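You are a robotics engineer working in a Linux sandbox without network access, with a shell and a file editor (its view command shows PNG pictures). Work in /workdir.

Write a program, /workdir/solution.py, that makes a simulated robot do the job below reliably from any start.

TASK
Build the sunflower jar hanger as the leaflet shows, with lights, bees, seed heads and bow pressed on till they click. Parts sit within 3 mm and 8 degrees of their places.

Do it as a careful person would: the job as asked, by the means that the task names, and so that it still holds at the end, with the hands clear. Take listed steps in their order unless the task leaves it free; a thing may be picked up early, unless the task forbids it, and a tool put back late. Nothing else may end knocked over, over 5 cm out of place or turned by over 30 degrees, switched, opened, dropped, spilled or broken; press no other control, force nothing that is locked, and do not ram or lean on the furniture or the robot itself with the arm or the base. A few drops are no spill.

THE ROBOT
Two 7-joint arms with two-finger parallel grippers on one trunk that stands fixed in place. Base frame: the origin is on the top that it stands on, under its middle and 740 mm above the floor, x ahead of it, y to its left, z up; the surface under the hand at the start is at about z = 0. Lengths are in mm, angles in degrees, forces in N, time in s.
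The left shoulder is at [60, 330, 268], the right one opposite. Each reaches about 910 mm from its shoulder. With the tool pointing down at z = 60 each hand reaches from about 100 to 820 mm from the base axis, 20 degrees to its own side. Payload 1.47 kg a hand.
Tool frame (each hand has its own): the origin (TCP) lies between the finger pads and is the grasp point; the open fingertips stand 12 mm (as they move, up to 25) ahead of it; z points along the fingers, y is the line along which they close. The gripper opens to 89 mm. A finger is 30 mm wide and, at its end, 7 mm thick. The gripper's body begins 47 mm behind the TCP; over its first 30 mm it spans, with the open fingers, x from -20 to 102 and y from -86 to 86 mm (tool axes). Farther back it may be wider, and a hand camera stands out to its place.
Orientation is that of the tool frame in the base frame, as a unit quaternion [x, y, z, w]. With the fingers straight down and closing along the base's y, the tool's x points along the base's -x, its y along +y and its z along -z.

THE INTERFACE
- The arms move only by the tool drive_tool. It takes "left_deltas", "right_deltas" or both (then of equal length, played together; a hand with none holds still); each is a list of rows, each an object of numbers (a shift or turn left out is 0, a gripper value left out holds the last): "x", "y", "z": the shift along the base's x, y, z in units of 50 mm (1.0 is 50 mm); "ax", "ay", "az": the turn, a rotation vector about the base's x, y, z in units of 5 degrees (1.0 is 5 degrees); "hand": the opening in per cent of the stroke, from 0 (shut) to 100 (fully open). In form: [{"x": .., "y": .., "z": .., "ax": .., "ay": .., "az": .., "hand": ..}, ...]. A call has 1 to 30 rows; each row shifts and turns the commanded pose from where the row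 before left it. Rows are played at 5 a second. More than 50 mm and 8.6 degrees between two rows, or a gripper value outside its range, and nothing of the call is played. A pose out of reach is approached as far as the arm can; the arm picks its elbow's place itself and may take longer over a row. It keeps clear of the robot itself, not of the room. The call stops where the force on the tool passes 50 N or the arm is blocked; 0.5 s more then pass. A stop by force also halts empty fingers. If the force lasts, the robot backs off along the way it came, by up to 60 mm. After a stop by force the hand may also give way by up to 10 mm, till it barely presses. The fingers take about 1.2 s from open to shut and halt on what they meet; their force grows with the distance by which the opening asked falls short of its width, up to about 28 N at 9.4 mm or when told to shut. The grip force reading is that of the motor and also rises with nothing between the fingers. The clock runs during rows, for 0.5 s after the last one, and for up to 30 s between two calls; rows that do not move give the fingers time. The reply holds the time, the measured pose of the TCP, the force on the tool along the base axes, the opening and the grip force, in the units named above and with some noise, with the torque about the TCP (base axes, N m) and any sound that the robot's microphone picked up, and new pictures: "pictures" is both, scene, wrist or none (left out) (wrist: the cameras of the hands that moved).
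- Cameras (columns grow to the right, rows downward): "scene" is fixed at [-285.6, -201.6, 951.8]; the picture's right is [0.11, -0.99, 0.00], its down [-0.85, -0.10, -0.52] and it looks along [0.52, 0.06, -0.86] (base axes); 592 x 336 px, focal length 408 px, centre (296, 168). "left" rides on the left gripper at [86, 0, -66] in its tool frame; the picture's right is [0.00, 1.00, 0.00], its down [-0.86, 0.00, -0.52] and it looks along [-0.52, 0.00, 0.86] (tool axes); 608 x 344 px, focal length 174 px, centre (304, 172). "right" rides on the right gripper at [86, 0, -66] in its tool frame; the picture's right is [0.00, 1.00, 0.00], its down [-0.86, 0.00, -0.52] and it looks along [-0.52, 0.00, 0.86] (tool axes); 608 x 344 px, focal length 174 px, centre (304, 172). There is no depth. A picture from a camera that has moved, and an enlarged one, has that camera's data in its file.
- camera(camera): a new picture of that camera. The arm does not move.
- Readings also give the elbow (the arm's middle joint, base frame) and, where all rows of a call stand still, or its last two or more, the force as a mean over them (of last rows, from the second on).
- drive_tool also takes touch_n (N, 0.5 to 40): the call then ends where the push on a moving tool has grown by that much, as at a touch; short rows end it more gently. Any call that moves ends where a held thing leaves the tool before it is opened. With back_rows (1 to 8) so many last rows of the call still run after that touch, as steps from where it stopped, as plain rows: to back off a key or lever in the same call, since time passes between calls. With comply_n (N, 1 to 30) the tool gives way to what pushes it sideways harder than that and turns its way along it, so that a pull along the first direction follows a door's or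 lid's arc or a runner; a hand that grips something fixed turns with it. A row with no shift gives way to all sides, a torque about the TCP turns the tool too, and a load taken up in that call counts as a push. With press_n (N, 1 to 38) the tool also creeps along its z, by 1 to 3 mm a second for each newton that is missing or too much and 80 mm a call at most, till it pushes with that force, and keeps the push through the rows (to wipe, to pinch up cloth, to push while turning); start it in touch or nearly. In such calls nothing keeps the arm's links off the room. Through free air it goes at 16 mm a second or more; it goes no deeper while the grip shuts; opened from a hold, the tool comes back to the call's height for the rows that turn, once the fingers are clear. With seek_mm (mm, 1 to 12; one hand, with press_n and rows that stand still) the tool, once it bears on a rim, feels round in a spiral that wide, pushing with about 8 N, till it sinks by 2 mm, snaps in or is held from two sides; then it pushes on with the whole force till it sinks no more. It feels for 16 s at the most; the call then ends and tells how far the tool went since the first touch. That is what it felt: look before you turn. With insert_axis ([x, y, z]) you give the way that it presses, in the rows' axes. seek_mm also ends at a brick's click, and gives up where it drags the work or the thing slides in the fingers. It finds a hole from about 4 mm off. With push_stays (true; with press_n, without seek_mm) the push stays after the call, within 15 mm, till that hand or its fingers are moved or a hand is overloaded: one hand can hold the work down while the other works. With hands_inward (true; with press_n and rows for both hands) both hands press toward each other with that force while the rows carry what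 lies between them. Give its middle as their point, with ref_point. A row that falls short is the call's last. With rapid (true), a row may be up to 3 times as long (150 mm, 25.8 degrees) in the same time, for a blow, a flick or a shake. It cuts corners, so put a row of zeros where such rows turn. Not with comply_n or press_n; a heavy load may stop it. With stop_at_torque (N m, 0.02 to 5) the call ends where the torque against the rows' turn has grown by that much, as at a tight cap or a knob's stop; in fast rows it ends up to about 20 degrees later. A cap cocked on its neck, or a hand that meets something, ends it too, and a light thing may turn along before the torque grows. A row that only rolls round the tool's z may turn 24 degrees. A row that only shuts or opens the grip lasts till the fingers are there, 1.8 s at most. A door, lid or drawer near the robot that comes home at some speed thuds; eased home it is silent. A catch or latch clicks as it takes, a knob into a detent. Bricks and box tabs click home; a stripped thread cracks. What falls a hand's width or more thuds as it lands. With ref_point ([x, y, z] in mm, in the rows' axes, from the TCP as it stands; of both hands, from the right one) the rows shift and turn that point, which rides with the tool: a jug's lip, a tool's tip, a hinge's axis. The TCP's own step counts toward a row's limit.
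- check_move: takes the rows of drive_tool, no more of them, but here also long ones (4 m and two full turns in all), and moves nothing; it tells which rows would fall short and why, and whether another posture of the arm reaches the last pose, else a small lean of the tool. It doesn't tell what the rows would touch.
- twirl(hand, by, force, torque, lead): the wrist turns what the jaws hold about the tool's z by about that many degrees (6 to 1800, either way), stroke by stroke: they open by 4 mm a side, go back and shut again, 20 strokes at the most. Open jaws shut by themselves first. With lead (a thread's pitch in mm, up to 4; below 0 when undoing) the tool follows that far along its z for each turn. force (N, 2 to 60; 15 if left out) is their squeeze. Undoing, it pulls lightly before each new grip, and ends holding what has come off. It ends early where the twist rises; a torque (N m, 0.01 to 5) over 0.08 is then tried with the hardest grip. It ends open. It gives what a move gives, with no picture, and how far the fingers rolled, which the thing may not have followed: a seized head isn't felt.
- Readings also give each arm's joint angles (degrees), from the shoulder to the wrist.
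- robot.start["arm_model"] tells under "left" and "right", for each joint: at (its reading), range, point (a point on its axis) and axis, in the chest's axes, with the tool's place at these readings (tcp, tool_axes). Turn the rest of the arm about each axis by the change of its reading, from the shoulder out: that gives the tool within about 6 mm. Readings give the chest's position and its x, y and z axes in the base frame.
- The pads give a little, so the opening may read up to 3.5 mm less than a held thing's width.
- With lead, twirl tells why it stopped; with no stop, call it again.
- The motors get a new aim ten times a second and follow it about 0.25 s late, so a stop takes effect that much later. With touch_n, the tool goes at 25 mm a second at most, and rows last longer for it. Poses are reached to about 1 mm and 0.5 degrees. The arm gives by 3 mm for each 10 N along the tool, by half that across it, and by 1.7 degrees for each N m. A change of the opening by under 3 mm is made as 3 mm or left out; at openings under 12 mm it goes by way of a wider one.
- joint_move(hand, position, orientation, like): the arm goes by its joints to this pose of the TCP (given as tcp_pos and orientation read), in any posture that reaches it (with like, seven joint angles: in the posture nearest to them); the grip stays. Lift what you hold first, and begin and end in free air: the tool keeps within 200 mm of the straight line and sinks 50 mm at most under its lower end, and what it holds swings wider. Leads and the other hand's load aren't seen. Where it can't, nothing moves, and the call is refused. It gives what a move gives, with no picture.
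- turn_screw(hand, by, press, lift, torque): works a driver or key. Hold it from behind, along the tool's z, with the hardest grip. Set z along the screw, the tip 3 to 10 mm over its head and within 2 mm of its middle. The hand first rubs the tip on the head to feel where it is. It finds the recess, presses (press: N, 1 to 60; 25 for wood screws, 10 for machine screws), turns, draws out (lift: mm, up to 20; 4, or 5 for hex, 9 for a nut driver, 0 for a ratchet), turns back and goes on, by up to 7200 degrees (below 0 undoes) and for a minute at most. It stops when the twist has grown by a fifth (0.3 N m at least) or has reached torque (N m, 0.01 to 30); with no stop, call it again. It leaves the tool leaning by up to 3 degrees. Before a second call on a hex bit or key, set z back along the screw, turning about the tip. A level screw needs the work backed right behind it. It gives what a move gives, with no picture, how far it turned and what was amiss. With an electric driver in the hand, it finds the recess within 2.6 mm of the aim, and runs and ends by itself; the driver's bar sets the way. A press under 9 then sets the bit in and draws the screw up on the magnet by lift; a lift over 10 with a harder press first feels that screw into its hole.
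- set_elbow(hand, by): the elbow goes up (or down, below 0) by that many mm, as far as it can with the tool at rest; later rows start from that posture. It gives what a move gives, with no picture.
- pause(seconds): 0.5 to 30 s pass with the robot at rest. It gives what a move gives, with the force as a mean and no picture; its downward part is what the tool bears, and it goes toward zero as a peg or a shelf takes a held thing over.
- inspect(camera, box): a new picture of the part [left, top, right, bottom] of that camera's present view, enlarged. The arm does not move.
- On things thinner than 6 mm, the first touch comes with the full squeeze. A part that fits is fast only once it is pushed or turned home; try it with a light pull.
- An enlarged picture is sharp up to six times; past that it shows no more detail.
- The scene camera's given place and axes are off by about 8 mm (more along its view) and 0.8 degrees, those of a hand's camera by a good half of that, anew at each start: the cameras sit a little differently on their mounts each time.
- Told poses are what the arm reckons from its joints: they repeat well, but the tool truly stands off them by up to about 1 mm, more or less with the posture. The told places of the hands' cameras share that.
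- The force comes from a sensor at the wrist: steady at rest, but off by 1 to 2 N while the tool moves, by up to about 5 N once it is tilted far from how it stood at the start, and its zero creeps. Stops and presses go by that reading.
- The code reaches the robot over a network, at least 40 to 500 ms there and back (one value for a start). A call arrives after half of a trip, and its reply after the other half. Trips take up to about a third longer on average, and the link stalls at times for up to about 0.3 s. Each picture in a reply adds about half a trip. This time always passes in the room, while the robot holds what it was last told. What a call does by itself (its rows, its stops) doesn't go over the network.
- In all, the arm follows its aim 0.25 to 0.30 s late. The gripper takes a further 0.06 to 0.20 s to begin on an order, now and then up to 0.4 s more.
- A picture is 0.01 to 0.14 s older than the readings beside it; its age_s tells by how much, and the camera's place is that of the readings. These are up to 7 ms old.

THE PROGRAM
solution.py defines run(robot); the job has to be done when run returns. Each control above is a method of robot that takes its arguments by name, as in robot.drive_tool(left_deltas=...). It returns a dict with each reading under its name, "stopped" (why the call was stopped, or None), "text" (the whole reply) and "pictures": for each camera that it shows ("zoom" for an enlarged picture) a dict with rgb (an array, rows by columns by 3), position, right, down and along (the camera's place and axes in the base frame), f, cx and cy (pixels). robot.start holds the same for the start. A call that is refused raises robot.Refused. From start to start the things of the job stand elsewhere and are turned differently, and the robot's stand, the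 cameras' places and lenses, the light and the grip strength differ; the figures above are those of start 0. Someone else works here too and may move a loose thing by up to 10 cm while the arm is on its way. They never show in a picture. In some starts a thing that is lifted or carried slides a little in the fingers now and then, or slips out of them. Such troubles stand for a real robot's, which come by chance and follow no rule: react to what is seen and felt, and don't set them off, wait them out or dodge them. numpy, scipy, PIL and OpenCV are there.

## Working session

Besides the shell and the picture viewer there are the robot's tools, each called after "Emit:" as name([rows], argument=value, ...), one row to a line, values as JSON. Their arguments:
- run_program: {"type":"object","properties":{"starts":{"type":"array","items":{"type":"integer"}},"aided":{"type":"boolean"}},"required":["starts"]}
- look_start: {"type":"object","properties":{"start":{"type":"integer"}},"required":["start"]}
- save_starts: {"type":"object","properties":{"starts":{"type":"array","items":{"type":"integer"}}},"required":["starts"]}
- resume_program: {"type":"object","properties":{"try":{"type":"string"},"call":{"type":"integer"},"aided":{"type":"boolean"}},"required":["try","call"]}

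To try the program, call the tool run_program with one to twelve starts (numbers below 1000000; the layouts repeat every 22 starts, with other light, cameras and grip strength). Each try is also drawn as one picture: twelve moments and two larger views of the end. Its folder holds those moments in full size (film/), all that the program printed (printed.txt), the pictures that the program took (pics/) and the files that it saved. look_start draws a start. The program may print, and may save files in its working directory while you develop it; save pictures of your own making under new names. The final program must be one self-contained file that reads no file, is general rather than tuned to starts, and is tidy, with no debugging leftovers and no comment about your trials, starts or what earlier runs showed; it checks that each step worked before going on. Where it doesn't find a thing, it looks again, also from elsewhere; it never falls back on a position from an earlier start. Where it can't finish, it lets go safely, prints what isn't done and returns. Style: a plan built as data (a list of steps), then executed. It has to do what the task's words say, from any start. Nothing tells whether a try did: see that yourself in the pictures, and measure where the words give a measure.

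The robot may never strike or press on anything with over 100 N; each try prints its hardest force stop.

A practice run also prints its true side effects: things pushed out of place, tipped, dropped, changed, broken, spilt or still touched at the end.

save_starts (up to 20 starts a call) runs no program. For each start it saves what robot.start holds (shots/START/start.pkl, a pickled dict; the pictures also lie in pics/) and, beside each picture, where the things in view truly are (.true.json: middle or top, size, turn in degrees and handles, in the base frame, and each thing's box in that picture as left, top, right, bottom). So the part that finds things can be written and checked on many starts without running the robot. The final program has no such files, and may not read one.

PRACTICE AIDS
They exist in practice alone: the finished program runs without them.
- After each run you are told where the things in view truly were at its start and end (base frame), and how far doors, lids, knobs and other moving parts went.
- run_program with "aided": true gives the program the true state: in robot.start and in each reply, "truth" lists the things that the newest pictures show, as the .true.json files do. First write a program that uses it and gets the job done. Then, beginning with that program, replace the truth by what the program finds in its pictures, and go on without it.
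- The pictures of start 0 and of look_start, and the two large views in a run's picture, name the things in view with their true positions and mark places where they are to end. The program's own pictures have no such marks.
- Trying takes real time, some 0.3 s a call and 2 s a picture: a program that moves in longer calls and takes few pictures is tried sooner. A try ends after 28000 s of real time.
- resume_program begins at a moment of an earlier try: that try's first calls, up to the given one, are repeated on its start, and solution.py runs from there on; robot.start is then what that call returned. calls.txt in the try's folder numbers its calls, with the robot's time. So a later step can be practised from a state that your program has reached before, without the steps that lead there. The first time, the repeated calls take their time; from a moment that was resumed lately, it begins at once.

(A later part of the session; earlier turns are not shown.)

```bash
cd /workdir/dev/src; cat 20_arm.py 30_space.py 40_picture.py
```

```text
# ---------------------------------------------------------------- the robot's build

HANDS = ("left", "right")
OTHER = {"left": "right", "right": "left"}
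SHOULDER = {"left": np.array([60.0, 330.0, 268.0]), "right": np.array([60.0, -330.0, 268.0])}
SENSE = {"left": np.array([-1, 1, -1, 1, -1, 1, -1]), "right": np.ones(7)}
AXES = (2, 1, 2, 1, 2, 1, 2)
LINKS = np.array([[0, 0, 0], [0, 0, 0], [52.5, 0, 293], [-77.5, 0, 342.5], [0, 0, 0], [-76, 0, 247], [0, 0, 0]])
LIMITS = np.array([[-175, 175], [-116, 118], [-175, 175], [30, 181], [-175, 175], [-95, 178], [-175, 175]])
TOOL_AXES = about(2, 180.0)
CAMERA_MOUNT = pose((86, 0, -66), about(1, -31.1) @ about(2, 90.0))
STROKE = 88.9

# Balls that fill the links: joint that carries it, centre from that joint, radius.
ARM_BALLS = np.array([
    [0, 0, 55, 0, 62], [0, 0, -55, 0, 62], [1, 0, 50, 90, 58], [1, 0, -50, 90, 58], [1, 0, 0, 170, 56],
    [2, 25, 0, 235, 60], [3, 0, 50, 0, 66], [3, 0, -50, 0, 66], [3, -60, 45, 60, 66], [3, -60, -45, 60, 66],
    [3, -77, 0, 130, 52], [3, -77, 0, 195, 50], [4, 0, 40, -80, 48], [4, 0, -40, -80, 48],
    [4, 0, 45, 0, 50], [4, 0, -45, 0, 50], [5, -76, 0, -10, 52], [5, -76, 0, 50, 48]])
SHOULDER_BALLS, WRIST_BALLS = slice(0, 5), slice(12, 18)
FIXED_BALLS = np.array(
    [[60 + x, y, z, r] for y in (-330, 330) for x, z, r in
     [(0, -5, 68), (0, 50, 56), (0, 100, 56), (0, 150, 56), (0, 200, 60), (-80, 30, 40)]]
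    + [[0, 0, z, 58] for z in (10, 50)] + [[x, 0, 103, 34] for x in (-85, -45, 0, 42)]
    + [[-9 - 152 * k, 0, 113 + 600 * k, 34] for k in np.linspace(0, 1, 15)] + [[-130, 0, 860, 110]])


def hand_balls(opening):
    """Balls that fill the hand (tool frame): those of the finger pads, and the others."""
    tip, y = fingertip(opening), opening / 2
    pads = [[x, s * (y + 3.5), tip - z, 3.8] for s in (-1, 1) for x in (-11.5, -4, 4, 11.5) for z in (3.8, 11)]
    pads += [[x, s * (y + 5.5), tip - z, 6.5] for s in (-1, 1) for x in (-9, 0, 9) for z in (20, 32)]
    rest = [[0, s * dy, z, r] for s in (-1, 1) for dy, z, r in
            [(y + 12, tip - 46, 15), (y + 23, tip - 66, 20), (22, -70, 24), (y / 2 + 30, -80, 24), (16, -102, 34)]]
    rest += [[0, 0, -130, 45], [0, 0, -160, 45], [88, 0, -73, 26], [72, 0, -105, 14], [52, 0, -125, 14]]
    return np.array(pads), np.array(rest, float)


def chain(hand, q):
    """Axes and places of the seven joints, and the tool's pose, for rows of joint angles."""
    q = np.atleast_2d(q) * SENSE[hand]
    R, p = np.eye(3), np.tile(SHOULDER[hand], (len(q), 1))
    frames, places = [], []
    for i in range(7):
        R = R @ about(AXES[i], q[:, i])
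        frames.append(R)
        places.append(p)
        p = p + R @ LINKS[i]
    T = np.tile(np.eye(4), (len(q), 1, 1))
    T[:, :3, :3], T[:, :3, 3] = R @ TOOL_AXES, p
    return np.stack(frames, 1), np.stack(places, 1), T


def link_balls(frames, places):
    joint = ARM_BALLS[:, 0]
    return places[:, joint] + np.einsum("nkij,kj->nki", frames[:, joint], ARM_BALLS[:, 1:4])


def follow(hand, q, goal, steps=4):
    """The joint angles to which a straight move leads: the arm takes the least joint motion."""
    q = np.array(q, float, ndmin=2)
    for left in [*range(steps, 0, -1), 1, 1]:
        frames, places, T = chain(hand, q)
        axes = frames[:, range(7), :, AXES].swapaxes(0, 1) * SENSE[hand][:, None]
        J = np.concatenate([np.cross(axes, T[:, None, :3, 3] - places) / 1000, axes], -1)
        error = difference(T, goal) * np.repeat([1e-3, np.pi / 180], 3) / left
        q += np.degrees(J @ np.linalg.solve(J.swapaxes(1, 2) @ J + 1e-5 * np.eye(6), error[..., None]))[..., 0]
    return q


def slack(q):
    """Degrees left to the nearest joint limit."""
    return np.minimum(q - LIMITS[:, 0], LIMITS[:, 1] - q).min(-1)


def postures(hand, tools, step=6.0):
    """Joint angles that reach the tool poses, and for each row the index of its pose."""
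    upper, fore = LINKS[2], LINKS[3]
    rolls = np.arange(-165.0, 166.0, step)
    index, q7 = np.repeat(np.arange(len(tools)), len(rolls)), np.tile(rolls, len(tools))
    R6 = tools[index, :3, :3] @ TOOL_AXES @ about(2, -q7)
    wrist = tools[index, :3, 3] - R6 @ LINKS[5] - SHOULDER[hand]
    bend = (norm(wrist) ** 2 - upper @ upper - fore @ fore) / (2 * norm(upper) * norm(fore))
    q4 = np.degrees(np.arccos(np.clip(bend, -1, 1)) + np.arctan2(upper[0], upper[2]) - np.arctan2(fore[0], fore[2]))
    line = unit(upper + about(1, q4) @ fore)
    across = np.cross([0, 1.0, 0], line)
    forearm = about(1, q4) @ UP
    w = unit(wrist)
    slope = np.sum(R6[:, :, 1] * w, -1)
    e1 = unit(R6[:, :, 1] - slope[:, None] * w)
    cos = -np.sum(forearm * line, -1) * slope / (np.sum(forearm * across, -1) * np.sqrt(1.000001 - slope ** 2))
    k = np.flatnonzero((np.abs(bend) < 1) & (np.abs(cos) < 1))
    rows = []
    for side in (1, -1):
        n = cos[k, None] * e1[k] + side * np.sqrt(1 - cos[k, None] ** 2) * np.cross(w[k], e1[k])
        R3 = (np.stack([n, np.cross(w[k], n), w[k]], -1)
              @ np.stack([across[k], np.cross(line[k], across[k]), line[k]], 1))
        rest = (R3 @ about(1, q4[k])).swapaxes(1, 2) @ R6[k]
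        for s in (1, -1):
            q = np.degrees(np.column_stack([
                np.arctan2(s * R3[:, 1, 2], s * R3[:, 0, 2]), s * np.arccos(np.clip(R3[:, 2, 2], -1, 1)),
                np.arctan2(s * R3[:, 2, 1], -s * R3[:, 2, 0]), np.radians(q4[k]),
                np.arctan2(-rest[:, 0, 1], rest[:, 1, 1]), np.arctan2(-rest[:, 2, 0], rest[:, 2, 2]),
                np.radians(q7[k])]))
            rows.append(q * SENSE[hand])
    q, index = np.concatenate(rows), np.tile(index[k], 4)
    keep = (slack(q) > 7) & (np.abs(q[:, 2]) < 110) & (np.abs(q[:, 4]) < 150)
    return q[keep], index[keep]


def awkwardness(q):
    """Low for a posture with the elbow up, away from the limits and from full stretch."""
    return ((q[:, 2] / 70) ** 2 + (q[:, 4] / 110) ** 2 + np.maximum(25 - slack(q), 0) / 15
            + np.maximum(np.abs(q[:, 1]) - 60, 0) / 40)
# ---------------------------------------------------------------- free space and paths

LEAFLET_SIZE, LEAFLET_LEAN = (428.0, 306.0), 30.0
# The work place as seen from the middle of the leaflet's foot (x into the leaflet, y to its left).
TABLE = ((-590.0, 205.0), (-650.0, 650.0))
WALLS = np.array([[-1.0, 0.0, 205.0], [0.0, 1.0, 765.0]])
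HOVER = 60.0
RANDOM = np.random.default_rng(0)


def gap_between(a, radii_a, b, radii_b):
    """Least gap between two sets of balls, for each row of a."""
    squared = (a ** 2).sum(-1)[..., None] + (b ** 2).sum(-1)[..., None, :] - 2 * a @ np.swapaxes(b, -1, -2)
    return (np.sqrt(np.maximum(squared, 0)) - radii_a[:, None] - radii_b).min((-1, -2))


class Space:
    """The room left for one arm, with a given opening and load, among the given things."""

    def __init__(self, hand, leaflet, other_balls, things, opening, load=None, refused=()):
        self.hand, self.to_room, self.refused = hand, inverse(leaflet), refused
        self.pads, self.rest = hand_balls(opening)
        self.load = np.zeros((0, 4)) if load is None else load
        self.robot = np.vstack([FIXED_BALLS, other_balls + [0, 0, 0, 25]])
        self.tree = cKDTree(things if len(things) else [[0, 0, -1e4]])

    def from_room(self, centres, radii):
        x, y, z = np.moveaxis(apply(self.to_room, centres), -1, 0)
        sin, cos = np.sin(np.radians(LEAFLET_LEAN)), np.cos(np.radians(LEAFLET_LEAN))
        front, along = z * sin - x * cos, x * sin + z * cos
        beyond = np.maximum(along - LEAFLET_SIZE[1], 0)
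        profile = np.where(beyond > 0, np.hypot(front, beyond), front)
        profile = np.where(front < 0, np.maximum(z - LEAFLET_SIZE[1] * cos, 0), profile)
        gap = np.hypot(profile, np.maximum(np.abs(y) - LEAFLET_SIZE[0] / 2, 0))
        for a, b, c in WALLS:
            gap = np.minimum(gap, a * x + b * y + c)
        return (gap - radii).min(-1)

    def from_things(self, centres, radii):
        gap = np.full(centres.shape[:-1], 100.0)
        low = centres[..., 2] - radii < 80
        gap[low] = self.tree.query(centres[low], distance_upper_bound=90)[0]
        return np.minimum((gap - radii).min(-1), 25)

    def hand_gap(self, tools):
        """Spare room round the hand at these tool poses; below 0 it is too tight."""
        small = np.vstack([self.pads, self.load])
        pads, rest = apply(tools, small[:, :3]), apply(tools, self.rest[:, :3])
        radii = self.rest[:, 3]
        return np.min([
            np.where((pads[..., 2] - small[:, 3])[:, :len(self.pads)].min(-1) > 0.5, 100, -1),
            self.from_room(pads, small[:, 3]) - 6, self.from_things(pads, small[:, 3]) - 1.5,
            gap_between(pads, small[:, 3], self.robot[:, :3], self.robot[:, 3]) - 4,
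            self.from_room(rest, radii) - 8, self.from_things(rest, radii) - 4,
            (rest[..., 2] - radii).min(-1) - 6,
            gap_between(rest, radii, self.robot[:, :3], self.robot[:, 3]) - 6], 0)

    def arm_gap(self, q):
        """Spare room round the arm's links in these postures."""
        frames, places, tools = chain(self.hand, q)
        links, radii = link_balls(frames, places), ARM_BALLS[:, 4]
        hand = np.vstack([self.rest, self.load, self.pads[::5]])
        front = np.concatenate([links[:, WRIST_BALLS], apply(tools, hand[:, :3])], 1)
        front_radii = np.concatenate([radii[WRIST_BALLS], hand[:, 3]])
        return np.min([
            self.from_room(links, radii) - 20, (links[..., 2] - radii).min(-1) - 25,
            self.from_things(links[:, WRIST_BALLS], radii[WRIST_BALLS]) - 4,
            gap_between(links[:, 5:], radii[5:], self.robot[:, :3], self.robot[:, 3]) - 10,
            gap_between(front, front_radii, links[:, SHOULDER_BALLS], radii[SHOULDER_BALLS]) - 6,
            gap_between(apply(tools, self.rest[-5:, :3]), self.rest[-5:, 3], links[:, 6:14], radii[6:14]) - 4], 0)

    def gap(self, q):
        """Spare room in these postures, for an arm on its way over the table."""
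        tools = chain(self.hand, q)[2]
        return np.min([self.arm_gap(q), self.hand_gap(tools), self.height(tools) - 25], 0)

    def height(self, tools):
        """How high the hand and its load stand over the table."""
        balls = np.vstack([self.pads, self.rest, self.load])
        return (apply(tools, balls[:, :3])[..., 2] - balls[:, 3]).min(-1)

    def reach(self, tools, near=None, rise=HOVER):
        """For each tool pose: the cost of getting there from straight above, and the posture to begin in."""
        _, first, copies = np.unique(np.round(tools, 1).reshape(-1, 16) + 0.0, return_index=True, return_inverse=True, axis=0)
        tools, copies = np.reshape(tools, (-1, 4, 4))[first], copies.reshape(np.shape(tools)[:-2])
        costs, best = np.full(len(tools), np.inf), np.zeros((len(tools), 7))
        room = self.hand_gap(tools)
        for height in np.linspace(0, rise, 6)[1:] if rise else ():
            open_ = room > 0
            room[open_] = np.minimum(room[open_], self.hand_gap(raised(tools[open_], height)))
        open_ = np.flatnonzero(room > 0)
        q, index = postures(self.hand, tools[open_])
        index = open_[index]
        cost = awkwardness(q) + np.maximum(5 - room[index], 0) / 4
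        if near is not None:
            cost += np.abs(q - near).max(1) / 250 + np.abs(q - near).mean(1) / 100
        for refused in self.refused:
            cost += 4 * np.exp(-(np.abs(q - refused).max(1) / 30) ** 2)
        order = np.lexsort((cost, index))
        q, index, cost = q[order], index[order], cost[order]
        rank = np.arange(len(q)) - np.searchsorted(index, index)
        for low, high in ((0, 2), (2, 10), (10, 50)):
            k = np.flatnonzero((rank >= low) & (rank < high) & np.isinf(costs[index]))
            gap = self.arm_gap(q[k]) if len(k) else np.zeros(0)
            k, gap = k[gap > 0], gap[gap > 0]
            if not len(k):
                continue
            goal = raised(tools[index[k]], rise)
            above = follow(self.hand, q[k], goal, 2)
            gap = np.minimum(gap, self.arm_gap(above))
            good = (gap > 0) & (slack(above) > 5) & (apart(chain(self.hand, above)[2], goal)[0] < 1)
            for i, total, start in zip(index[k][good], (cost[k] + np.maximum(15 - gap, 0) / 15)[good], above[good]):
                if total < costs[i]:
                    costs[i], best[i] = total, start
        return costs[copies], best[copies]

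    def route(self, start, goal):
        """Postures that lead from start to goal by straight moves of the joints, or None."""
        ends = np.array([start, goal])
        need = np.minimum(self.gap(ends), 10) - 1.5
        if need[1] < -3:
            return None

        def free(a, b):
            q = np.linspace(a, b, int(np.abs(b - a).max() / 2.5) + 3)
            close = np.abs(q[:, None] - ends).max(-1) < 12
            return np.all(self.gap(q) > np.where(close, need, max(need.min(), 4)).min(-1))

        if free(start, goal):
            return [start, goal]
        tools = chain(self.hand, ends)[2]
        lifted = [follow(self.hand, ends, raised(tools, by)) for by in (40, 100, 200)]
        folded = [ends * [1, 0, 0, 0, 0, 0, 1] + [0, q2, 0, q4, 0, 180 - q2 - q4, 0]
                  for q2, q4 in ((-30, 120), (-10, 80), (0, 45))]
        mixed = [np.where(np.arange(7) == 6, pair[::-1], pair) for pair in lifted[1:] + folded]
        share = RANDOM.random((80, 1))
        scattered = share * lifted[1][0] + (1 - share) * lifted[1][1] + RANDOM.normal(0, 22, (80, 7))
        nodes = np.vstack(lifted + folded + mixed + [scattered])
        nodes = nodes[slack(nodes) > 3]
        nodes = np.vstack([ends, nodes[self.gap(nodes) > 2]])
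        length = np.abs(nodes[:, None] - nodes) @ [1, 1.5, 1, 1, 0.5, 0.5, 0.3] + 25
        queue, done = [(0.0, 0.0, [0])], set()
        while queue:
            _, so_far, way = heapq.heappop(queue)
            here = way[-1]
            if here in done or (len(way) > 1 and not free(nodes[way[-2]], nodes[here])):
                continue
            if here == 1:
                return list(nodes[way])
            done.add(here)
            for k in set(range(len(nodes))) - done:
                heapq.heappush(queue, (so_far + length[here, k] + length[k, 1] * (k != 1),
                                       so_far + length[here, k], way + [k]))
        return None


def short_legs(hand, a, b):
    """Cut a straight move of the joints into legs on which the tool runs nearly straight."""
    p = chain(hand, np.linspace(a, b, 15))[2][:, :3, 3]
    bulge = norm(p - np.linspace(p[0], p[-1], 15)).max()
    if bulge < 110 and p[:, 2].min() > min(p[0, 2], p[-1, 2]) - 25 and np.abs(b - a).max() < 170:
        return [b]
    return short_legs(hand, a, (a + b) / 2) + short_legs(hand, (a + b) / 2, b)
# ---------------------------------------------------------------- pictures

@dataclass
class Picture:
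    """A picture with its camera's pose (x right, y down, z along the view)."""
    rgb: np.ndarray
    camera: np.ndarray
    f: float
    centre: np.ndarray
    hand: str = None
    tool: np.ndarray = None
    opening: float = STROKE
    white: np.ndarray = None
    hidden: np.ndarray = None

    def __post_init__(self):
        if self.hidden is None:
            self.hidden = np.zeros(self.rgb.shape[:2], np.uint8)

    @cached_property
    def colours(self):
        """The colours as shares of the table's."""
        return blur(self.rgb, 0.7) / np.float32(self.white)

    def crop(self, points, margin, finest):
        """The part round the points, with no more than finest pixels per mm; None if it shows none of them."""
        pixels = self.project(points)
        ahead = pixels[:, 0] > -1e4
        if not ahead.any():
            return None
        scale = np.median(self.scale(points[ahead]))
        low = np.maximum(pixels[ahead].min(0) - margin * scale - 8, 0).astype(int)
        high = np.minimum(pixels[ahead].max(0) + margin * scale + 8, self.hidden.shape[::-1]).astype(int)
        k = min(finest / scale, 1.0)
        if (high - low).min() * k < 12:
            return None
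        rgb, hidden = (cv2.resize(a[low[1]:high[1], low[0]:high[0]], None, fx=k, fy=k, interpolation=how)
                       for a, how in ((self.rgb, cv2.INTER_AREA), (self.hidden, cv2.INTER_NEAREST)))
        return replace(self, rgb=rgb, hidden=hidden, f=self.f * k, centre=(self.centre - low + 0.5) * k - 0.5)

    def from_above(self, low, high, z=6.0, step=1.0):
        """The same view as a map of the level z between two corners, with step mm to the pixel."""
        eye, size = self.camera[:3, 3], np.int32((np.asarray(high) - low) / step)
        top = replace(self, camera=pose(eye, about(0, 180.0)), f=(eye[2] - z) / step,
                      centre=np.array([eye[0] - low[0], high[1] - eye[1]]) / step)
        source = self.crop(top.at_height(box((0, 0, 0), (*size, 0))[:, :2], z), 1e4, 2 / step) or self
        warp = source.matrix() @ inverse(top.matrix())
        top.rgb, top.hidden = (cv2.warpPerspective(a, warp, size, flags=how | cv2.WARP_INVERSE_MAP, borderValue=1)
                               for a, how in ((source.rgb, cv2.INTER_LINEAR), (source.hidden, cv2.INTER_NEAREST)))
        return top

    def matrix(self):
        """Turns a direction in the base's axes into a pixel."""
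        return np.array([[self.f, 0, self.centre[0]], [0, self.f, self.centre[1]], [0, 0, 1]]) @ self.camera[:3, :3].T

    def project(self, points):
        p = apply(inverse(self.camera), points)
        pixels = self.f * p[..., :2] / np.maximum(p[..., 2:], 1e-3) + self.centre
        return np.where(p[..., 2:] > 5, pixels, -1e4)

    def rays(self, pixels):
        d = (np.asarray(pixels, float) - self.centre) / self.f
        return np.concatenate([d, np.ones(d.shape[:-1] + (1,))], -1) @ self.camera[:3, :3].T

    def at_height(self, pixels, z):
        d, eye = self.rays(pixels), self.camera[:3, 3]
        return eye + d * (z - eye[2]) / np.minimum(d[..., 2:], -1e-3)

    def scale(self, points):
        """Pixels per mm at these points."""
        return self.f / np.maximum(apply(inverse(self.camera), points)[..., 2], 10.0)

    def shows(self, pixels, border=2):
        """Whether the pixels lie in the picture and aren't hidden by the robot."""
        h, w = self.hidden.shape
        u, v = pixels[..., 0], pixels[..., 1]
        inside = (u > border) & (u < w - 1 - border) & (v > border) & (v < h - 1 - border)
        return inside & (self.hidden[np.clip(v, 0, h - 1).astype(int), np.clip(u, 0, w - 1).astype(int)] == 0)

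    def hide(self, points):
        """Mark the outline of a convex body as hiding what lies behind it."""
        p = apply(inverse(self.camera), points)
        if p[:, 2].max() > 20:
            pixels = self.f * p[:, :2] / np.maximum(p[:, 2:], 8.0) + self.centre
            cv2.fillConvexPoly(self.hidden, cv2.convexHull(np.clip(pixels, -2e4, 2e4).astype(np.int32)), 1)

    def hide_fingers(self, margin):
        tip, y = fingertip(self.opening), self.opening / 2
        for s in (-1, 1):
            for x, y0, y1, z0, z1 in ((15, y, y + 7, tip - 40, tip), (9, y, y + 12, tip - 45, tip - 14),
                                      (16, y + 2, y + 20, tip - 56, tip - 38), (17, y + 8, y + 42, -80, tip - 50)):
                self.hide(apply(self.tool, box((-x, min(s * y0, s * y1), z0), (x, max(s * y0, s * y1), z1), margin)))
        self.hide(apply(self.tool, box((-20, -45, -75), (20, 45, -47), margin)))

    def hide_balls(self, balls):
        for ball in balls:
            self.hide(ball[:3] + ball[3] * SPHERE)


def box(low, high, margin=0.0):
    return np.array([[x, y, z] for x in (low[0] - margin, high[0] + margin)
                     for y in (low[1] - margin, high[1] + margin) for z in (low[2] - margin, high[2] + margin)], float)


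SPHERE = unit(np.array([[x, y, z] for x in (-1, 0, 1) for y in (-1, 0, 1) for z in (-1, 0, 1) if x or y or z], float))


def sample(image, pixels):
    """The image's values at these pixels, whatever the shape of their array."""
    grid = np.float32(pixels).reshape(-1, 2)
    padded = np.resize(grid, (len(grid) // 1024 + 1, 1024, 2))
    values = cv2.remap(image, padded, None, cv2.INTER_LINEAR, borderMode=cv2.BORDER_REPLICATE)
    return values.reshape((-1,) + image.shape[2:])[:len(grid)].reshape(pixels.shape[:-1] + image.shape[2:])


def blur(image, sigma):
    return cv2.GaussianBlur(np.float32(image), (0, 0), max(sigma, 0.1))


def smooth(image, sigma):
    """A wide blur, done at a quarter of the size."""
    small = cv2.resize(np.float32(image), None, fx=0.25, fy=0.25, interpolation=cv2.INTER_AREA)
    return cv2.resize(blur(small, sigma / 4), image.shape[1::-1])


def greyish(colours, within):
    """Whether colours, as shares of the table's, may be the table."""
    shade = colours.mean(-1)
    return (norm(colours - shade[..., None]) < within * shade) & (shade > 0.5)


# The leaflet's title and drawings: middle and half size on the sheet, and how dark they are.
LEAFLET_INK = [(-154, 220, 42, 22, .7), (-51, 220, 42, 22, .35), (52, 217, 42, 22, .4), (155, 220, 42, 22, .35),
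               (-154, 128, 42, 22, .35), (-51, 130, 42, 24, .35), (52, 130, 42, 24, .3), (148, 122, 42, 23, .3),
               (-138, 24, 33, 17, .35), (-25, 49, 56, 30, .9), (131, 45, 53, 35, .9), (-12, 289, 188, 9, .5)]


def on_leaflet(u, v):
    lean = np.radians(LEAFLET_LEAN)
    return np.stack([v * np.sin(lean), -u, v * np.cos(lean)], -1)


def find_leaflet(pictures, near=None):
    """The pose of the leaflet's foot, found by the pattern of its drawings, or None."""
    middle = apply(flat(550, -100) if near is None else near, on_leaflet(0.0, 150.0))

    def matcher(step):
        u, v = np.meshgrid(np.arange(-208.0, 209, 2), np.arange(4.0, 303, 2))
        ink = sum(dark * ((np.abs(u - a) < w) & (np.abs(v - b) < h)) for a, b, w, h, dark in LEAFLET_INK)
        pick = np.s_[step // 4::step // 2, step // 4::step // 2]
        ink, points = blur(ink, step / 4)[pick].ravel(), on_leaflet(u[pick], v[pick]).reshape(-1, 3)
        shades = []
        for p in pictures:
            red, sigma = np.log(p.rgb[..., 0] + 30.0), step / 2.5 * p.f / norm(middle - p.camera[:3, 3])
            shades.append(np.clip(blur(red, 6 * sigma + 8) - blur(red, sigma), -0.3, 0.4))

        def score(places):
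            T = np.array([flat(x, y, 0, yaw) for x, y, yaw in places])
            total = 0
            for p, shade in zip(pictures, shades):
                pixels = p.project(apply(T, points))
                seen = p.shows(pixels)
                count = np.maximum(seen.sum(1, keepdims=True), 1)
                a, b = [(x - (x * seen).sum(1, keepdims=True) / count) * seen for x in (sample(shade, pixels), ink)]
                match = (a * b).sum(1) / (np.maximum(norm(a), 0.04 * np.sqrt(count[:, 0])) * norm(b) + 1e-6)
                total = total + np.maximum(match, 0) ** 2 * seen.mean(1)
            return total
        return score

    if near is None:
        places = np.array([[*turned(np.array([ahead, aside]), yaw), yaw]
                           for yaw in range(-75, 76, 8) for ahead in range(200, 760, 20) for aside in range(-620, 621, 22)])
        scores = np.concatenate(list(map(matcher(24), np.array_split(places, 20))))
        guesses = places[np.argsort(-scores)[:12]]
    else:
        guesses = np.array([[*near[:2, 3], yaw_of(near)]])
    fine = matcher(8)
    fits = [minimize(lambda x: -fine([x])[0], guess, method="Nelder-Mead",
                     options=dict(initial_simplex=guess + np.diag([12, 12, 4, 0])[:, :3], xatol=0.3, fatol=1e-3))
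            for guess in guesses]
    best = min(fits, key=lambda found: found.fun)
    return flat(best.x[0], best.x[1], 0, best.x[2]) if best.fun < -0.3 else near
```

```bash
cd /workdir/dev/src; cat 45_fit.py 50_finding.py 60_body.py 70_mover.py
```

```text
# ---------------------------------------------------------------- matching shapes to pictures

def misfit(colours, paint):
    """How far colours lie from what a paint (given by its number) may look like, in standard deviations."""
    nominal, (low, high, scatter) = PALETTE[paint, :3], np.moveaxis(PALETTE[paint, 3:], -1, 0)
    shade = np.clip((colours * nominal).sum(-1) / (nominal ** 2).sum(-1), low, high)
    return norm(colours - shade[..., None] * nominal) / scatter


def draw(picture, shape, T):
    """The number of the piece that each pixel shows (-1 for none), and the corners of each piece's outline."""
    pixels = np.float32(picture.project(apply(T, shape.points)))
    labels, outlines = np.full(picture.hidden.shape, -1, np.int16), {}
    for k in np.lexsort((-norm(apply(T, shape.middles) - picture.camera[:3, 3]), shape.layers[:-1])).tolist():
        index = np.arange(shape.first[k], shape.first[k + 1])
        index = index[pixels[index, 0] > -1e4]
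        if len(index) > 2:
            outlines[k] = index[cv2.convexHull(pixels[index], returnPoints=False)[:, 0]]
            cv2.fillConvexPoly(labels, np.int32(np.round(pixels[outlines[k]] * 16)), k, shift=4)
    return labels, outlines


def edges(picture, shape, T, spacing=4.0):
    """Points on the shape's visible edges: place on the shape, pixel, outward normal, paint inside and outside."""
    labels, outlines = draw(picture, shape, T)
    corners, rows = picture.project(apply(T, shape.points)), [np.zeros((0, 6))]
    for k, index in outlines.items():
        index = np.r_[index, index[0]]
        sides = np.diff(corners[index], axis=0)
        run = np.r_[0, np.cumsum(np.minimum(norm(sides), 1500))]
        at = np.interp(np.arange(spacing / 2, run[-1], spacing), run, np.arange(len(run)))
        side, share = at.astype(int), at[:, None] % 1
        rows.append(np.c_[shape.points[index[side]] * (1 - share) + shape.points[index[side + 1]] * share,
                          unit(sides[side, ::-1] * [1, -1]), np.full(len(at), k)])
    rows = np.vstack(rows)
    pixels = picture.project(apply(T, rows[:, :3]))
    seen = picture.shows(pixels - 3 * rows[:, 3:5]) & picture.shows(pixels + 3 * rows[:, 3:5])
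    points, normals, piece, pixels = rows[seen, :3], rows[seen, 3:5], rows[seen, 5].astype(int), pixels[seen]
    inner, outer = (labels[tuple(np.int32(np.round(pixels + s * normals)).T[::-1])] for s in (-1.3, 2.0))
    keep = (inner == piece) & ((shape.paints[outer] != shape.paints[piece]) | (shape.layers[outer] != shape.layers[piece]))
    return points[keep], pixels[keep], normals[keep], shape.paints[piece[keep]], shape.paints[outer[keep]]


def edge_profiles(picture, pixels, normals, inside, outside, reach):
    """Along each normal: the places (pixels from the start) of steps in colour, and how well each suits the paints."""
    steps = np.arange(-reach - 3, reach + 4)
    line = pixels[:, None] + steps[:, None] * normals[:, None]
    colours = sample(picture.colours, line)
    step = norm(colours[:, 2:] - colours[:, :-2])
    before, here, after = step[:, 1:-3], step[:, 2:-2], step[:, 3:-1]
    places = steps[3:-3] + np.clip(0.5 * (before - after) / np.minimum(before - 2 * here + after, -1e-6), -0.5, 0.5)
    inner, outer = colours[:, 1:-5], colours[:, 5:-1]

    def suits(colours, paint):
        return 1 / (1 + (misfit(colours, paint[:, None]) / 3.5) ** 2)

    beyond = np.where(outside[:, None] < 0, 1.2 - 0.6 * suits(outer, inside), 0.3 + 0.7 * suits(outer, outside))
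    faint = 0.05 * (0.4 + norm(colours[:, 3:-3]))
    worth = here ** 2 / (here ** 2 + faint ** 2) * suits(inner, inside) * np.minimum(beyond, 1)
    return places, worth * (here >= before) * (here > after) * picture.shows(line[:, 3:-3])


def fit(pictures, shape, place, doubt, reaches=(4.0, 1.5, 0.7)):
    """Fit a shape's edges to pictures.

    place(x, picture) is the shape's pose for the unknowns x, which lie near 0 within about doubt.
    Returns x, and the share of the edges that were found.
    """
    doubt = np.asarray(doubt, float)
    x, found = np.zeros(len(doubt)), 0.0
    for reach in reaches:
        slopes, places, worths, blurs, bold = [], [], [], [], []
        for whole in pictures:
            T = place(x, whole)
            p = whole.crop(apply(T, shape.points), 2 * reach + 3, 7 / reach)
            points, pixels, normals, inside, outside = edges(p, shape, T) if p else [()] * 5
            if len(points) < 8:
                continue
            scale = p.scale(apply(T, points))[:, None]
            at, worth = edge_profiles(p, pixels, normals, inside, outside, 8)
            moved = np.array([p.project(apply(place(x + 0.01 * e, whole), points)) for e in np.eye(len(x))])
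            slopes.append(((moved - pixels) * normals).sum(-1).T / 0.01 / scale)
            places.append(at / scale)
            worths.append(worth)
            blurs.append(1 / scale)
            bold.append(np.where(inside == outside, 0.2, 1.0))
        if not slopes:
            return x, 0.0
        J, places, worths, pixel = (np.vstack(a) for a in (slopes, places, worths, blurs))
        dx, rows = np.zeros(len(x)), np.arange(len(J))
        for width in np.repeat([1.0, 0.5, 0.25], 3) * reach:
            width = np.maximum(width, pixel)
            weights = worths / (1 + ((places - (J @ dx)[:, None]) / width) ** 2) ** 2
            best = weights.argmax(1)
            w = weights[rows, best] / (pixel[:, 0] + 0.2) ** 2
            dx = np.linalg.solve(J.T * w @ J + np.diag(doubt ** -2), J.T * w @ places[rows, best] - x / doubt ** 2)
        x = x + dx
        found = np.average((worths * (np.abs(places - (J @ dx)[:, None]) < 0.25 + pixel)).max(1), weights=np.hstack(bold))
    return x, found
# ---------------------------------------------------------------- finding things in pictures

LEVEL = np.array([1, 1, 0.01, 0.01, 0.01, 1])
GOOD = 0.72  # least quality of a fit that counts


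def refine(pictures, thing, doubt, reaches, squash=1.0):
    """Fit a thing to pictures, moving it along and about the base's axes; returns it and the quality of the fit."""
    pivot = pose(thing.middle)
    start, squashed = inverse(pivot) @ thing.pose, np.diag([squash, 1, 1, 1])
    x, found = fit(pictures, thing.kind.shape, lambda x, _: pivot @ twist(x) @ start @ squashed, doubt, reaches)
    return Thing(thing.kind, pivot @ twist(x) @ start), found / thing.kind.clear


class Map:
    """A picture as seen from straight above, and what is still unexplained in it."""

    def __init__(self, picture, low, high, step, of_interest=None):
        self.picture, self.step, self.top = picture, step, picture.from_above(low, high, step=step)
        self.seen = np.float32(self.top.hidden == 0)
        if of_interest:
            pixels = np.moveaxis(np.indices(self.seen.shape)[::-1], 0, -1)
            self.seen *= of_interest(self.top.at_height(pixels, 6.0))
        table = (self.seen * greyish(self.top.colours, 0.1))[..., None]
        self.colours = self.top.colours / np.maximum(
            (smooth(self.top.colours * table, 30 / step) + 0.02) / (smooth(table, 30 / step)[..., None] + 0.02), 0.1)
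        self.costs = {}
        self.open = self.cost(list(PAINTS).index("table")).copy()

    def cost(self, paint):
        """For each pixel, 0 if it looks like that paint, up to 1 if it doesn't."""
        if paint not in self.costs:
            self.costs[paint] = self.seen * np.minimum(misfit(self.colours, paint) / 3.5, 1) ** 2
        return self.costs[paint]

    def paints(self, thing):
        return thing.kind.shape.paints[draw(self.top, thing.kind.shape, thing.pose)[0]]

    def explain(self, thing):
        paints = self.paints(thing)
        self.open = np.where(cv2.erode(np.uint8(paints >= 0), np.ones((5, 5))), self.seen, self.open)
        for paint in np.unique(paints[paints >= 0]):
            area = cv2.dilate(np.uint8(paints == paint), np.ones((5, 5))) > 0
            self.open[area] = np.minimum(self.open, self.cost(paint))[area]

    def sees(self, points):
        pixels = self.top.project(points)
        return self.top.shows(pixels, 0) & (sample(self.seen, pixels) > 0.5)

    def patches(self, least):
        """Masks of the unexplained patches that are at least that wide."""
        size = max(round(least / self.step), 1)
        mask = cv2.morphologyEx(np.uint8(self.open > 0.55), cv2.MORPH_OPEN, np.ones((size, size)))
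        count, labels = cv2.connectedComponents(cv2.dilate(mask, np.ones((7, 7))))
        return [(labels == k) & (mask > 0) for k in range(1, count)]

    def matches(self, kind, rest, patch):
        """Places on the patch where that kind would explain most, turn by turn: (area explained, share of it, pose)."""
        rows, columns = np.nonzero(patch)
        pixel = np.array([columns.min() + columns.max(), rows.min() + rows.max()]) // 2
        middle = self.top.at_height(pixel, 6.0)
        points = apply(rest, kind.shape.points)
        half = int((norm(points[:, :2]).max() + points[:, 2].max()) / self.step) + 2
        span = np.array([np.ptp(columns), np.ptp(rows)]) // 2 + int(8 / self.step)
        canvas = replace(self.top, centre=self.top.centre - pixel + half, hidden=np.zeros((2 * half + 1,) * 2, np.uint8))
        shift = np.c_[np.eye(2), span + half - pixel]
        gains = {paint: cv2.warpAffine(np.float32(self.open - self.cost(paint)), shift, 2 * (span + half) + 1)
                 for paint in np.unique(kind.shape.paints[:-1])}
        step = np.clip(np.degrees(3 * self.step / norm(points[:, :2]).max()), 5, 20)
        found = []
        for yaw in kind.yaws(step) if rest[2, 2] > 0.9 else np.arange(0, 360, 20):
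            T = flat(*middle[:2], 0, yaw) @ rest
            paints = kind.shape.paints[draw(canvas, kind.shape, T)[0]]
            total = sum(cv2.matchTemplate(gain, np.float32(paints == paint), cv2.TM_CCORR) for paint, gain in gains.items())
            _, best, _, at = cv2.minMaxLoc(total)
            found.append((best * self.step ** 2, best / max((paints >= 0).sum(), 1),
                          flat(*(np.array(at) - span) * self.step * [1, -1]) @ T))
        return sorted(found, key=lambda match: -match[0])

    def recognise(self, patch, others):
        """The thing that explains most of the patch and whose edges are there, or None."""
        options = []
        for kind in LOOSE_KINDS:
            gain = self.open[patch] - np.min([self.cost(paint)[patch] for paint in set(kind.shape.paints[:-1])], 0)
            if np.maximum(gain, 0).sum() * self.step ** 2 > 0.1 * kind.shape.area:
                options += [(kind, self.matches(kind, rest, patch)) for rest in kind.rests]
        best, best_quality, least_gain = None, GOOD, 0.0
        for kind, matches in sorted(options, key=lambda option: -option[1][0][0]):
            gain, share, _ = matches[0]
            if gain < least_gain or share < 0.08:
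                continue
            guesses = [self.settle(Thing(kind, T), others) for T in distinct([T for _, _, T in matches], kind.guesses)]
            for keep, reaches in ((4, (4,)), (1, (3, 1.5, 1))):
                fits = sorted((refine([self.picture], guess, LEVEL * [4, 4, 1, 1, 1, 12], reaches) for guess in guesses),
                              key=lambda found: -found[1])
                guesses = [thing for thing, _ in fits[:keep]]
            if fits[0][1] > best_quality:
                (best, best_quality), least_gain = fits[0], max(least_gain, 0.7 * gain)
        return best if best and self.sees(best.cloud).mean() > 0.55 else None

    def settle(self, thing, others):
        """Slide the thing along the line of sight till it rests on the table or on the others."""
        line = self.picture.camera[:3, 3] - thing.middle
        for other in sorted(others, key=lambda other: -other.pose[2, 3] - other.kind.deck):
            moved = Thing(thing.kind, pose(line * (other.pose[2, 3] + other.kind.deck) / line[2]) @ thing.pose)
            if other.kind.deck and other.covers(moved.middle):
                return moved
        return thing

    def things(self, others):
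        """The things that the picture shows besides the others, and points on whatever else stands out."""
        found, rest = [], np.zeros_like(self.open, bool)
        for other in others:
            self.explain(other)
        patches = self.patches(5)
        while patches:
            patch = max(patches, key=np.sum)
            thing = self.recognise(patch, others + found)
            if thing and all(norm(thing.middle - other.middle) > 6 for other in found):
                found.append(thing)
                self.explain(thing)
            else:
                rest |= patch
            patches = [patch for patch in self.patches(5) if (patch & ~rest).any()]
        unknown = cv2.morphologyEx(np.uint8(rest & (self.open > 0.55)), cv2.MORPH_OPEN, np.ones((7, 7)))
        return found, self.top.at_height(3 * np.argwhere(unknown[::3, ::3])[:, ::-1], 6.0)


def distinct(poses, count):
    """The first few of these poses that are turned well apart."""
    chosen = []
    for T in poses:
        if len(chosen) < count and all(apart(T, other)[1] > min(35, 300 / count) for other in chosen):
            chosen.append(T)
    return chosen


def rough_boards(picture):
    """The likeliest poses of the board in a picture, and the share of the board that they explain."""
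    top = Map(picture, (-300, -900), (950, 900), 4.0)
    blue = top.open - top.cost(list(PAINTS).index("blue")) > 0.4
    count, labels = cv2.connectedComponents(cv2.morphologyEx(np.uint8(blue), cv2.MORPH_OPEN, np.ones((4, 4))))
    if count < 2:
        return [], 0.0
    patch = cv2.dilate(np.uint8(labels == 1 + np.bincount(labels.ravel())[1:].argmax()), np.ones((30, 30)))
    matches = top.matches(BOARD, np.eye(4), patch)
    return distinct([T for _, _, T in matches], 2), matches[0][1]
# ---------------------------------------------------------------- driving the robot

class Body:
    """The robot's controls, in poses and mm."""

    def __init__(self, robot):
        self.robot, self.reading = robot, robot.start
        self.mount_error = {hand: np.eye(4) for hand in HANDS}
        self.calibrated, self.clicks = set(), 0

    def call(self, control, **arguments):
        try:
            reply = getattr(self.robot, control)(**arguments)
        except self.robot.Refused as refusal:
            raise Trouble(f"{control} was refused: {refusal}") from None
        if "left_tcp_pos" in reply:
            self.reading = reply
        self.clicks += any(sound in str(reply.get("heard")) for sound in ("snap", "click"))
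        if "left the tool" in (reply.get("stopped") or ""):
            raise Dropped("the part slipped out of the fingers")
        return reply

    def tool(self, hand):
        return pose(self.reading[hand + "_tcp_pos"], Rotation.from_quat(self.reading[hand + "_orientation"]).as_matrix())

    def joints(self, hand):
        return np.array(self.reading[hand + "_joint angles"], float)

    def opening(self, hand):
        return float(self.reading[hand + "_grip_width"])

    def force(self, hand):
        return np.array(self.reading[hand + "_wrist_force"], float)

    def balls(self, hand, q=None):
        """Balls that fill that arm and its hand, as it stands or in the posture q."""
        frames, places, tools = chain(hand, self.joints(hand) if q is None else q)
        pads, rest = hand_balls(self.opening(hand))
        small = np.vstack([rest, pads[::5]])
        return np.vstack([np.c_[link_balls(frames, places)[0], ARM_BALLS[:, 4]],
                          np.c_[apply(tools[0], small[:, :3]), small[:, 3]]])

    def shift(self, hand, change, step=25.0, opening=None, rest=0, **options):
        """Move by a shift and a rotation vector in rows of that step; returns why it stopped, or None."""
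        change = np.r_[change, np.zeros(6 - len(change))]
        count = int(np.clip(np.ceil(max(norm(change[:3]) / step, norm(change[3:]) / 6)), 1, 30 - rest))
        row = dict(zip(("x", "y", "z", "ax", "ay", "az"), (change / count / np.repeat([50, 5], 3)).tolist()))
        if opening is not None:
            row["hand"] = float(np.clip(100 * opening / STROKE, 0, 100))
        return self.call("drive_tool", **{hand + "_deltas": [row] * count + [{}] * rest}, **options)["stopped"]

    def move(self, hand, goal, **options):
        return self.shift(hand, difference(self.tool(hand), goal), **options)

    def grip(self, hand, opening):
        self.shift(hand, [], opening=opening)
        return self.opening(hand)

    def swing(self, hand, q, splits=3):
        """Go by the joints to that posture, in shorter legs if need be; returns why it stopped, or None."""
        T = chain(hand, q)[2][0]
        try:
            return self.call("joint_move", hand=hand, position=T[:3, 3].tolist(), like=q.tolist(),
                             orientation=Rotation.from_matrix(T[:3, :3]).as_quat().tolist())["stopped"]
        except Trouble:
            if not splits:
                raise
        return self.swing(hand, (self.joints(hand) + q) / 2, splits - 1) or self.swing(hand, q, splits - 1)

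    def picture(self, data, hand):
        """Wrap a whole picture, with the camera's calibration applied and the robot marked in it."""
        axes = np.column_stack([data["right"], data["down"], data["along"]])
        camera = pose(data["position"], Rotation.from_matrix(axes).as_matrix())
        p = Picture(data["rgb"], camera, data["f"], np.array([data["cx"], data["cy"]]) - 0.5)
        if hand in HANDS:
            p.hand, p.tool, p.opening = hand, self.tool(hand), self.opening(hand)
            p.camera = camera @ self.mount_error[hand]
            p.hide_fingers(1.0 if hand in self.calibrated else 7.0)
        for arm in HANDS:
            balls = self.balls(arm)
            p.hide_balls(balls[:12 if arm == hand else None] * [1, 1, 1, 0.85])
        p.hide_balls(FIXED_BALLS * [1, 1, 1, 0.8])
        colours = p.rgb[::2, ::2][p.hidden[::2, ::2] == 0]
        grey = colours[greyish(colours / np.array([153.0, 146.0, 152.0]), 0.13)]
        p.white = np.median(grey, 0) if len(grey) > 500 else np.array([153.0, 146.0, 152.0])
        return p

    def look(self, hand):
        """A new picture, taken once the arm has come to rest."""
        self.call("pause", seconds=0.5)
        return self.picture(self.call("camera", camera=hand)["pictures"][hand], hand)

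    def enlarge(self, whole, points=None, margin=0.0, zoom=6.0, tiles=1):
        """The part of the present view round the points, pieced together from enlarged pictures."""
        size = np.array(whole.hidden.shape[::-1])
        low, high = np.zeros(2), size
        if points is not None:
            pixels, spread = whole.project(points), margin * whole.scale(points)[:, None]
            ahead = pixels[:, 0] > -1e4
            if not ahead.any():
                return whole
            low = np.clip((pixels - spread)[ahead].min(0), 0, size - 8)
            high = np.clip((pixels + spread)[ahead].max(0), low + 8, size)
        zoom = min(zoom, tiles / ((high - low) / size).max())
        if zoom < 1.3:
            return whole
        tile = np.ceil(size / zoom - 1e-6).astype(int)
        count = np.minimum(np.ceil((high - low) / tile - 1e-6), tiles).astype(int)
        span = np.minimum(count * tile, size)
        corner = np.clip(np.round((low + high - span) / 2), 0, size - span).astype(int)
        k = (size / tile).min()
        part = np.s_[corner[1]:corner[1] + span[1], corner[0]:corner[0] + span[0]]
        rgb, hidden = (cv2.resize(a[part], None, fx=k, fy=k) for a in (whole.rgb, whole.hidden))
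        result = replace(whole, rgb=rgb.copy(), hidden=hidden, f=whole.f * k, centre=(whole.centre - corner + 0.5) * k - 0.5)
        for index in np.ndindex(*count):
            start = corner + np.minimum(index * tile, span - tile)
            if whole.hidden[start[1]:start[1] + tile[1], start[0]:start[0] + tile[0]].mean() > 0.95:
                continue
            data = self.call("inspect", camera=whole.hand, box=np.r_[start, start + tile].tolist())["pictures"]["zoom"]
            factor = result.f / data["f"]
            warp = np.c_[factor * np.eye(2), result.centre - factor * (np.array([data["cx"], data["cy"]]) - 0.5)]
            piece = cv2.warpAffine(data["rgb"], warp, rgb.shape[1::-1], flags=cv2.INTER_CUBIC, borderMode=cv2.BORDER_REPLICATE)
            inside = cv2.warpAffine(np.ones_like(data["rgb"][..., 0]), warp, rgb.shape[1::-1], flags=cv2.INTER_NEAREST)
            gain = np.array(cv2.mean(rgb, inside)[:3]) / np.maximum(cv2.mean(piece, inside)[:3], 1)
            cv2.copyTo(cv2.transform(piece, np.diag(gain)), inside, result.rgb)
        return result
class Mover(Body):
    """Takes the hands from place to place without touching anything."""

    def __init__(self, robot):
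        super().__init__(robot)
        self.leaflet, self.parked = None, set()
        self.refused = {hand: [] for hand in HANDS}

    def obstacles(self, without):
        return np.zeros((0, 3))

    def load(self, hand):
        return None

    def space(self, hand):
        """The room for that arm as things are now."""
        return Space(hand, self.leaflet, self.balls(OTHER[hand]), self.obstacles(()), self.opening(hand),
                     self.load(hand), self.refused[hand])

    def space_for(self, hand, opening, without=()):
        """The room for that arm with that opening, once the other one is parked."""
        other = self.balls(OTHER[hand])[:None if OTHER[hand] in self.parked else 2]
        return Space(hand, self.leaflet, other, self.obstacles(without), opening, None, self.refused[hand])

    def travel(self, hand, q):
        way = self.space(hand).route(self.joints(hand), q)
        try:
            if way is None:
                raise Trouble(f"there is no free way for the {hand} arm")
            self.parked.discard(hand)
            for a, b in zip(way, way[1:]):
                for leg in short_legs(hand, a, b):
                    stopped = self.swing(hand, leg)
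                    if stopped:
                        raise Trouble(f"the {hand} arm was stopped on its way: {stopped}")
        except Dropped:
            raise
        except Trouble:
            self.refused[hand].append(q)
            raise

    def rise(self, hand):
        """Lift a hand that stands low straight up, clear of the work."""
        height = self.space(hand).height(self.tool(hand))
        if height < HOVER - 5:
            self.shift(hand, [0, 0, HOVER + 5 - height], step=15)

    def park(self, hand):
        """Fold the arm up over its own base, facing away from the other one."""
        if hand in self.parked:
            return
        side, roll = (1 if hand == "left" else -1), self.joints(hand)[6] * SENSE[hand][6]
        options = np.array([[side * out, -25, 0, 75, 0, 130, np.clip(roll + turn, -150, 150)]
                            for out in range(0, 151, 15) for turn in (0, 60, -60, 120, -120)])
        cost = np.abs(side * options[:, 0] - 75) / 15 + np.abs(options[:, 6] - roll) / 60
        options = options * SENSE[hand]
        cost += sum(4 * (np.abs(options - q).max(1) < 10) for q in self.refused[hand])
        self.travel(hand, options[np.argmin(cost + np.maximum(15 - self.space(hand).gap(options), 0))])
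        self.parked.add(hand)

    def view(self, hand, point, distance, slopes=(0, 15, 30), yaws=AROUND):
        """Aim the hand's camera at the point, as steeply as can be; returns whether that was possible."""
        options = [(yaw, slope) for slope in slopes for yaw in yaws]
        tools = []
        for yaw, slope in options:
            R = downward(yaw, slope - 31.1)
            tools.append(pose(point - R @ (CAMERA_MOUNT[:3, 3] + distance * CAMERA_MOUNT[:3, 2]), R))
        costs, q = self.space_for(hand, STROKE).reach(tools, self.joints(hand), rise=0)
        costs += np.abs(np.array(options)[:, 1]) / 30
        if np.isinf(costs.min()):
            return False
        self.park(OTHER[hand])
        self.travel(hand, q[np.argmin(costs)])
        if self.opening(hand) < STROKE - 5:
            self.grip(hand, STROKE)
        return True
```

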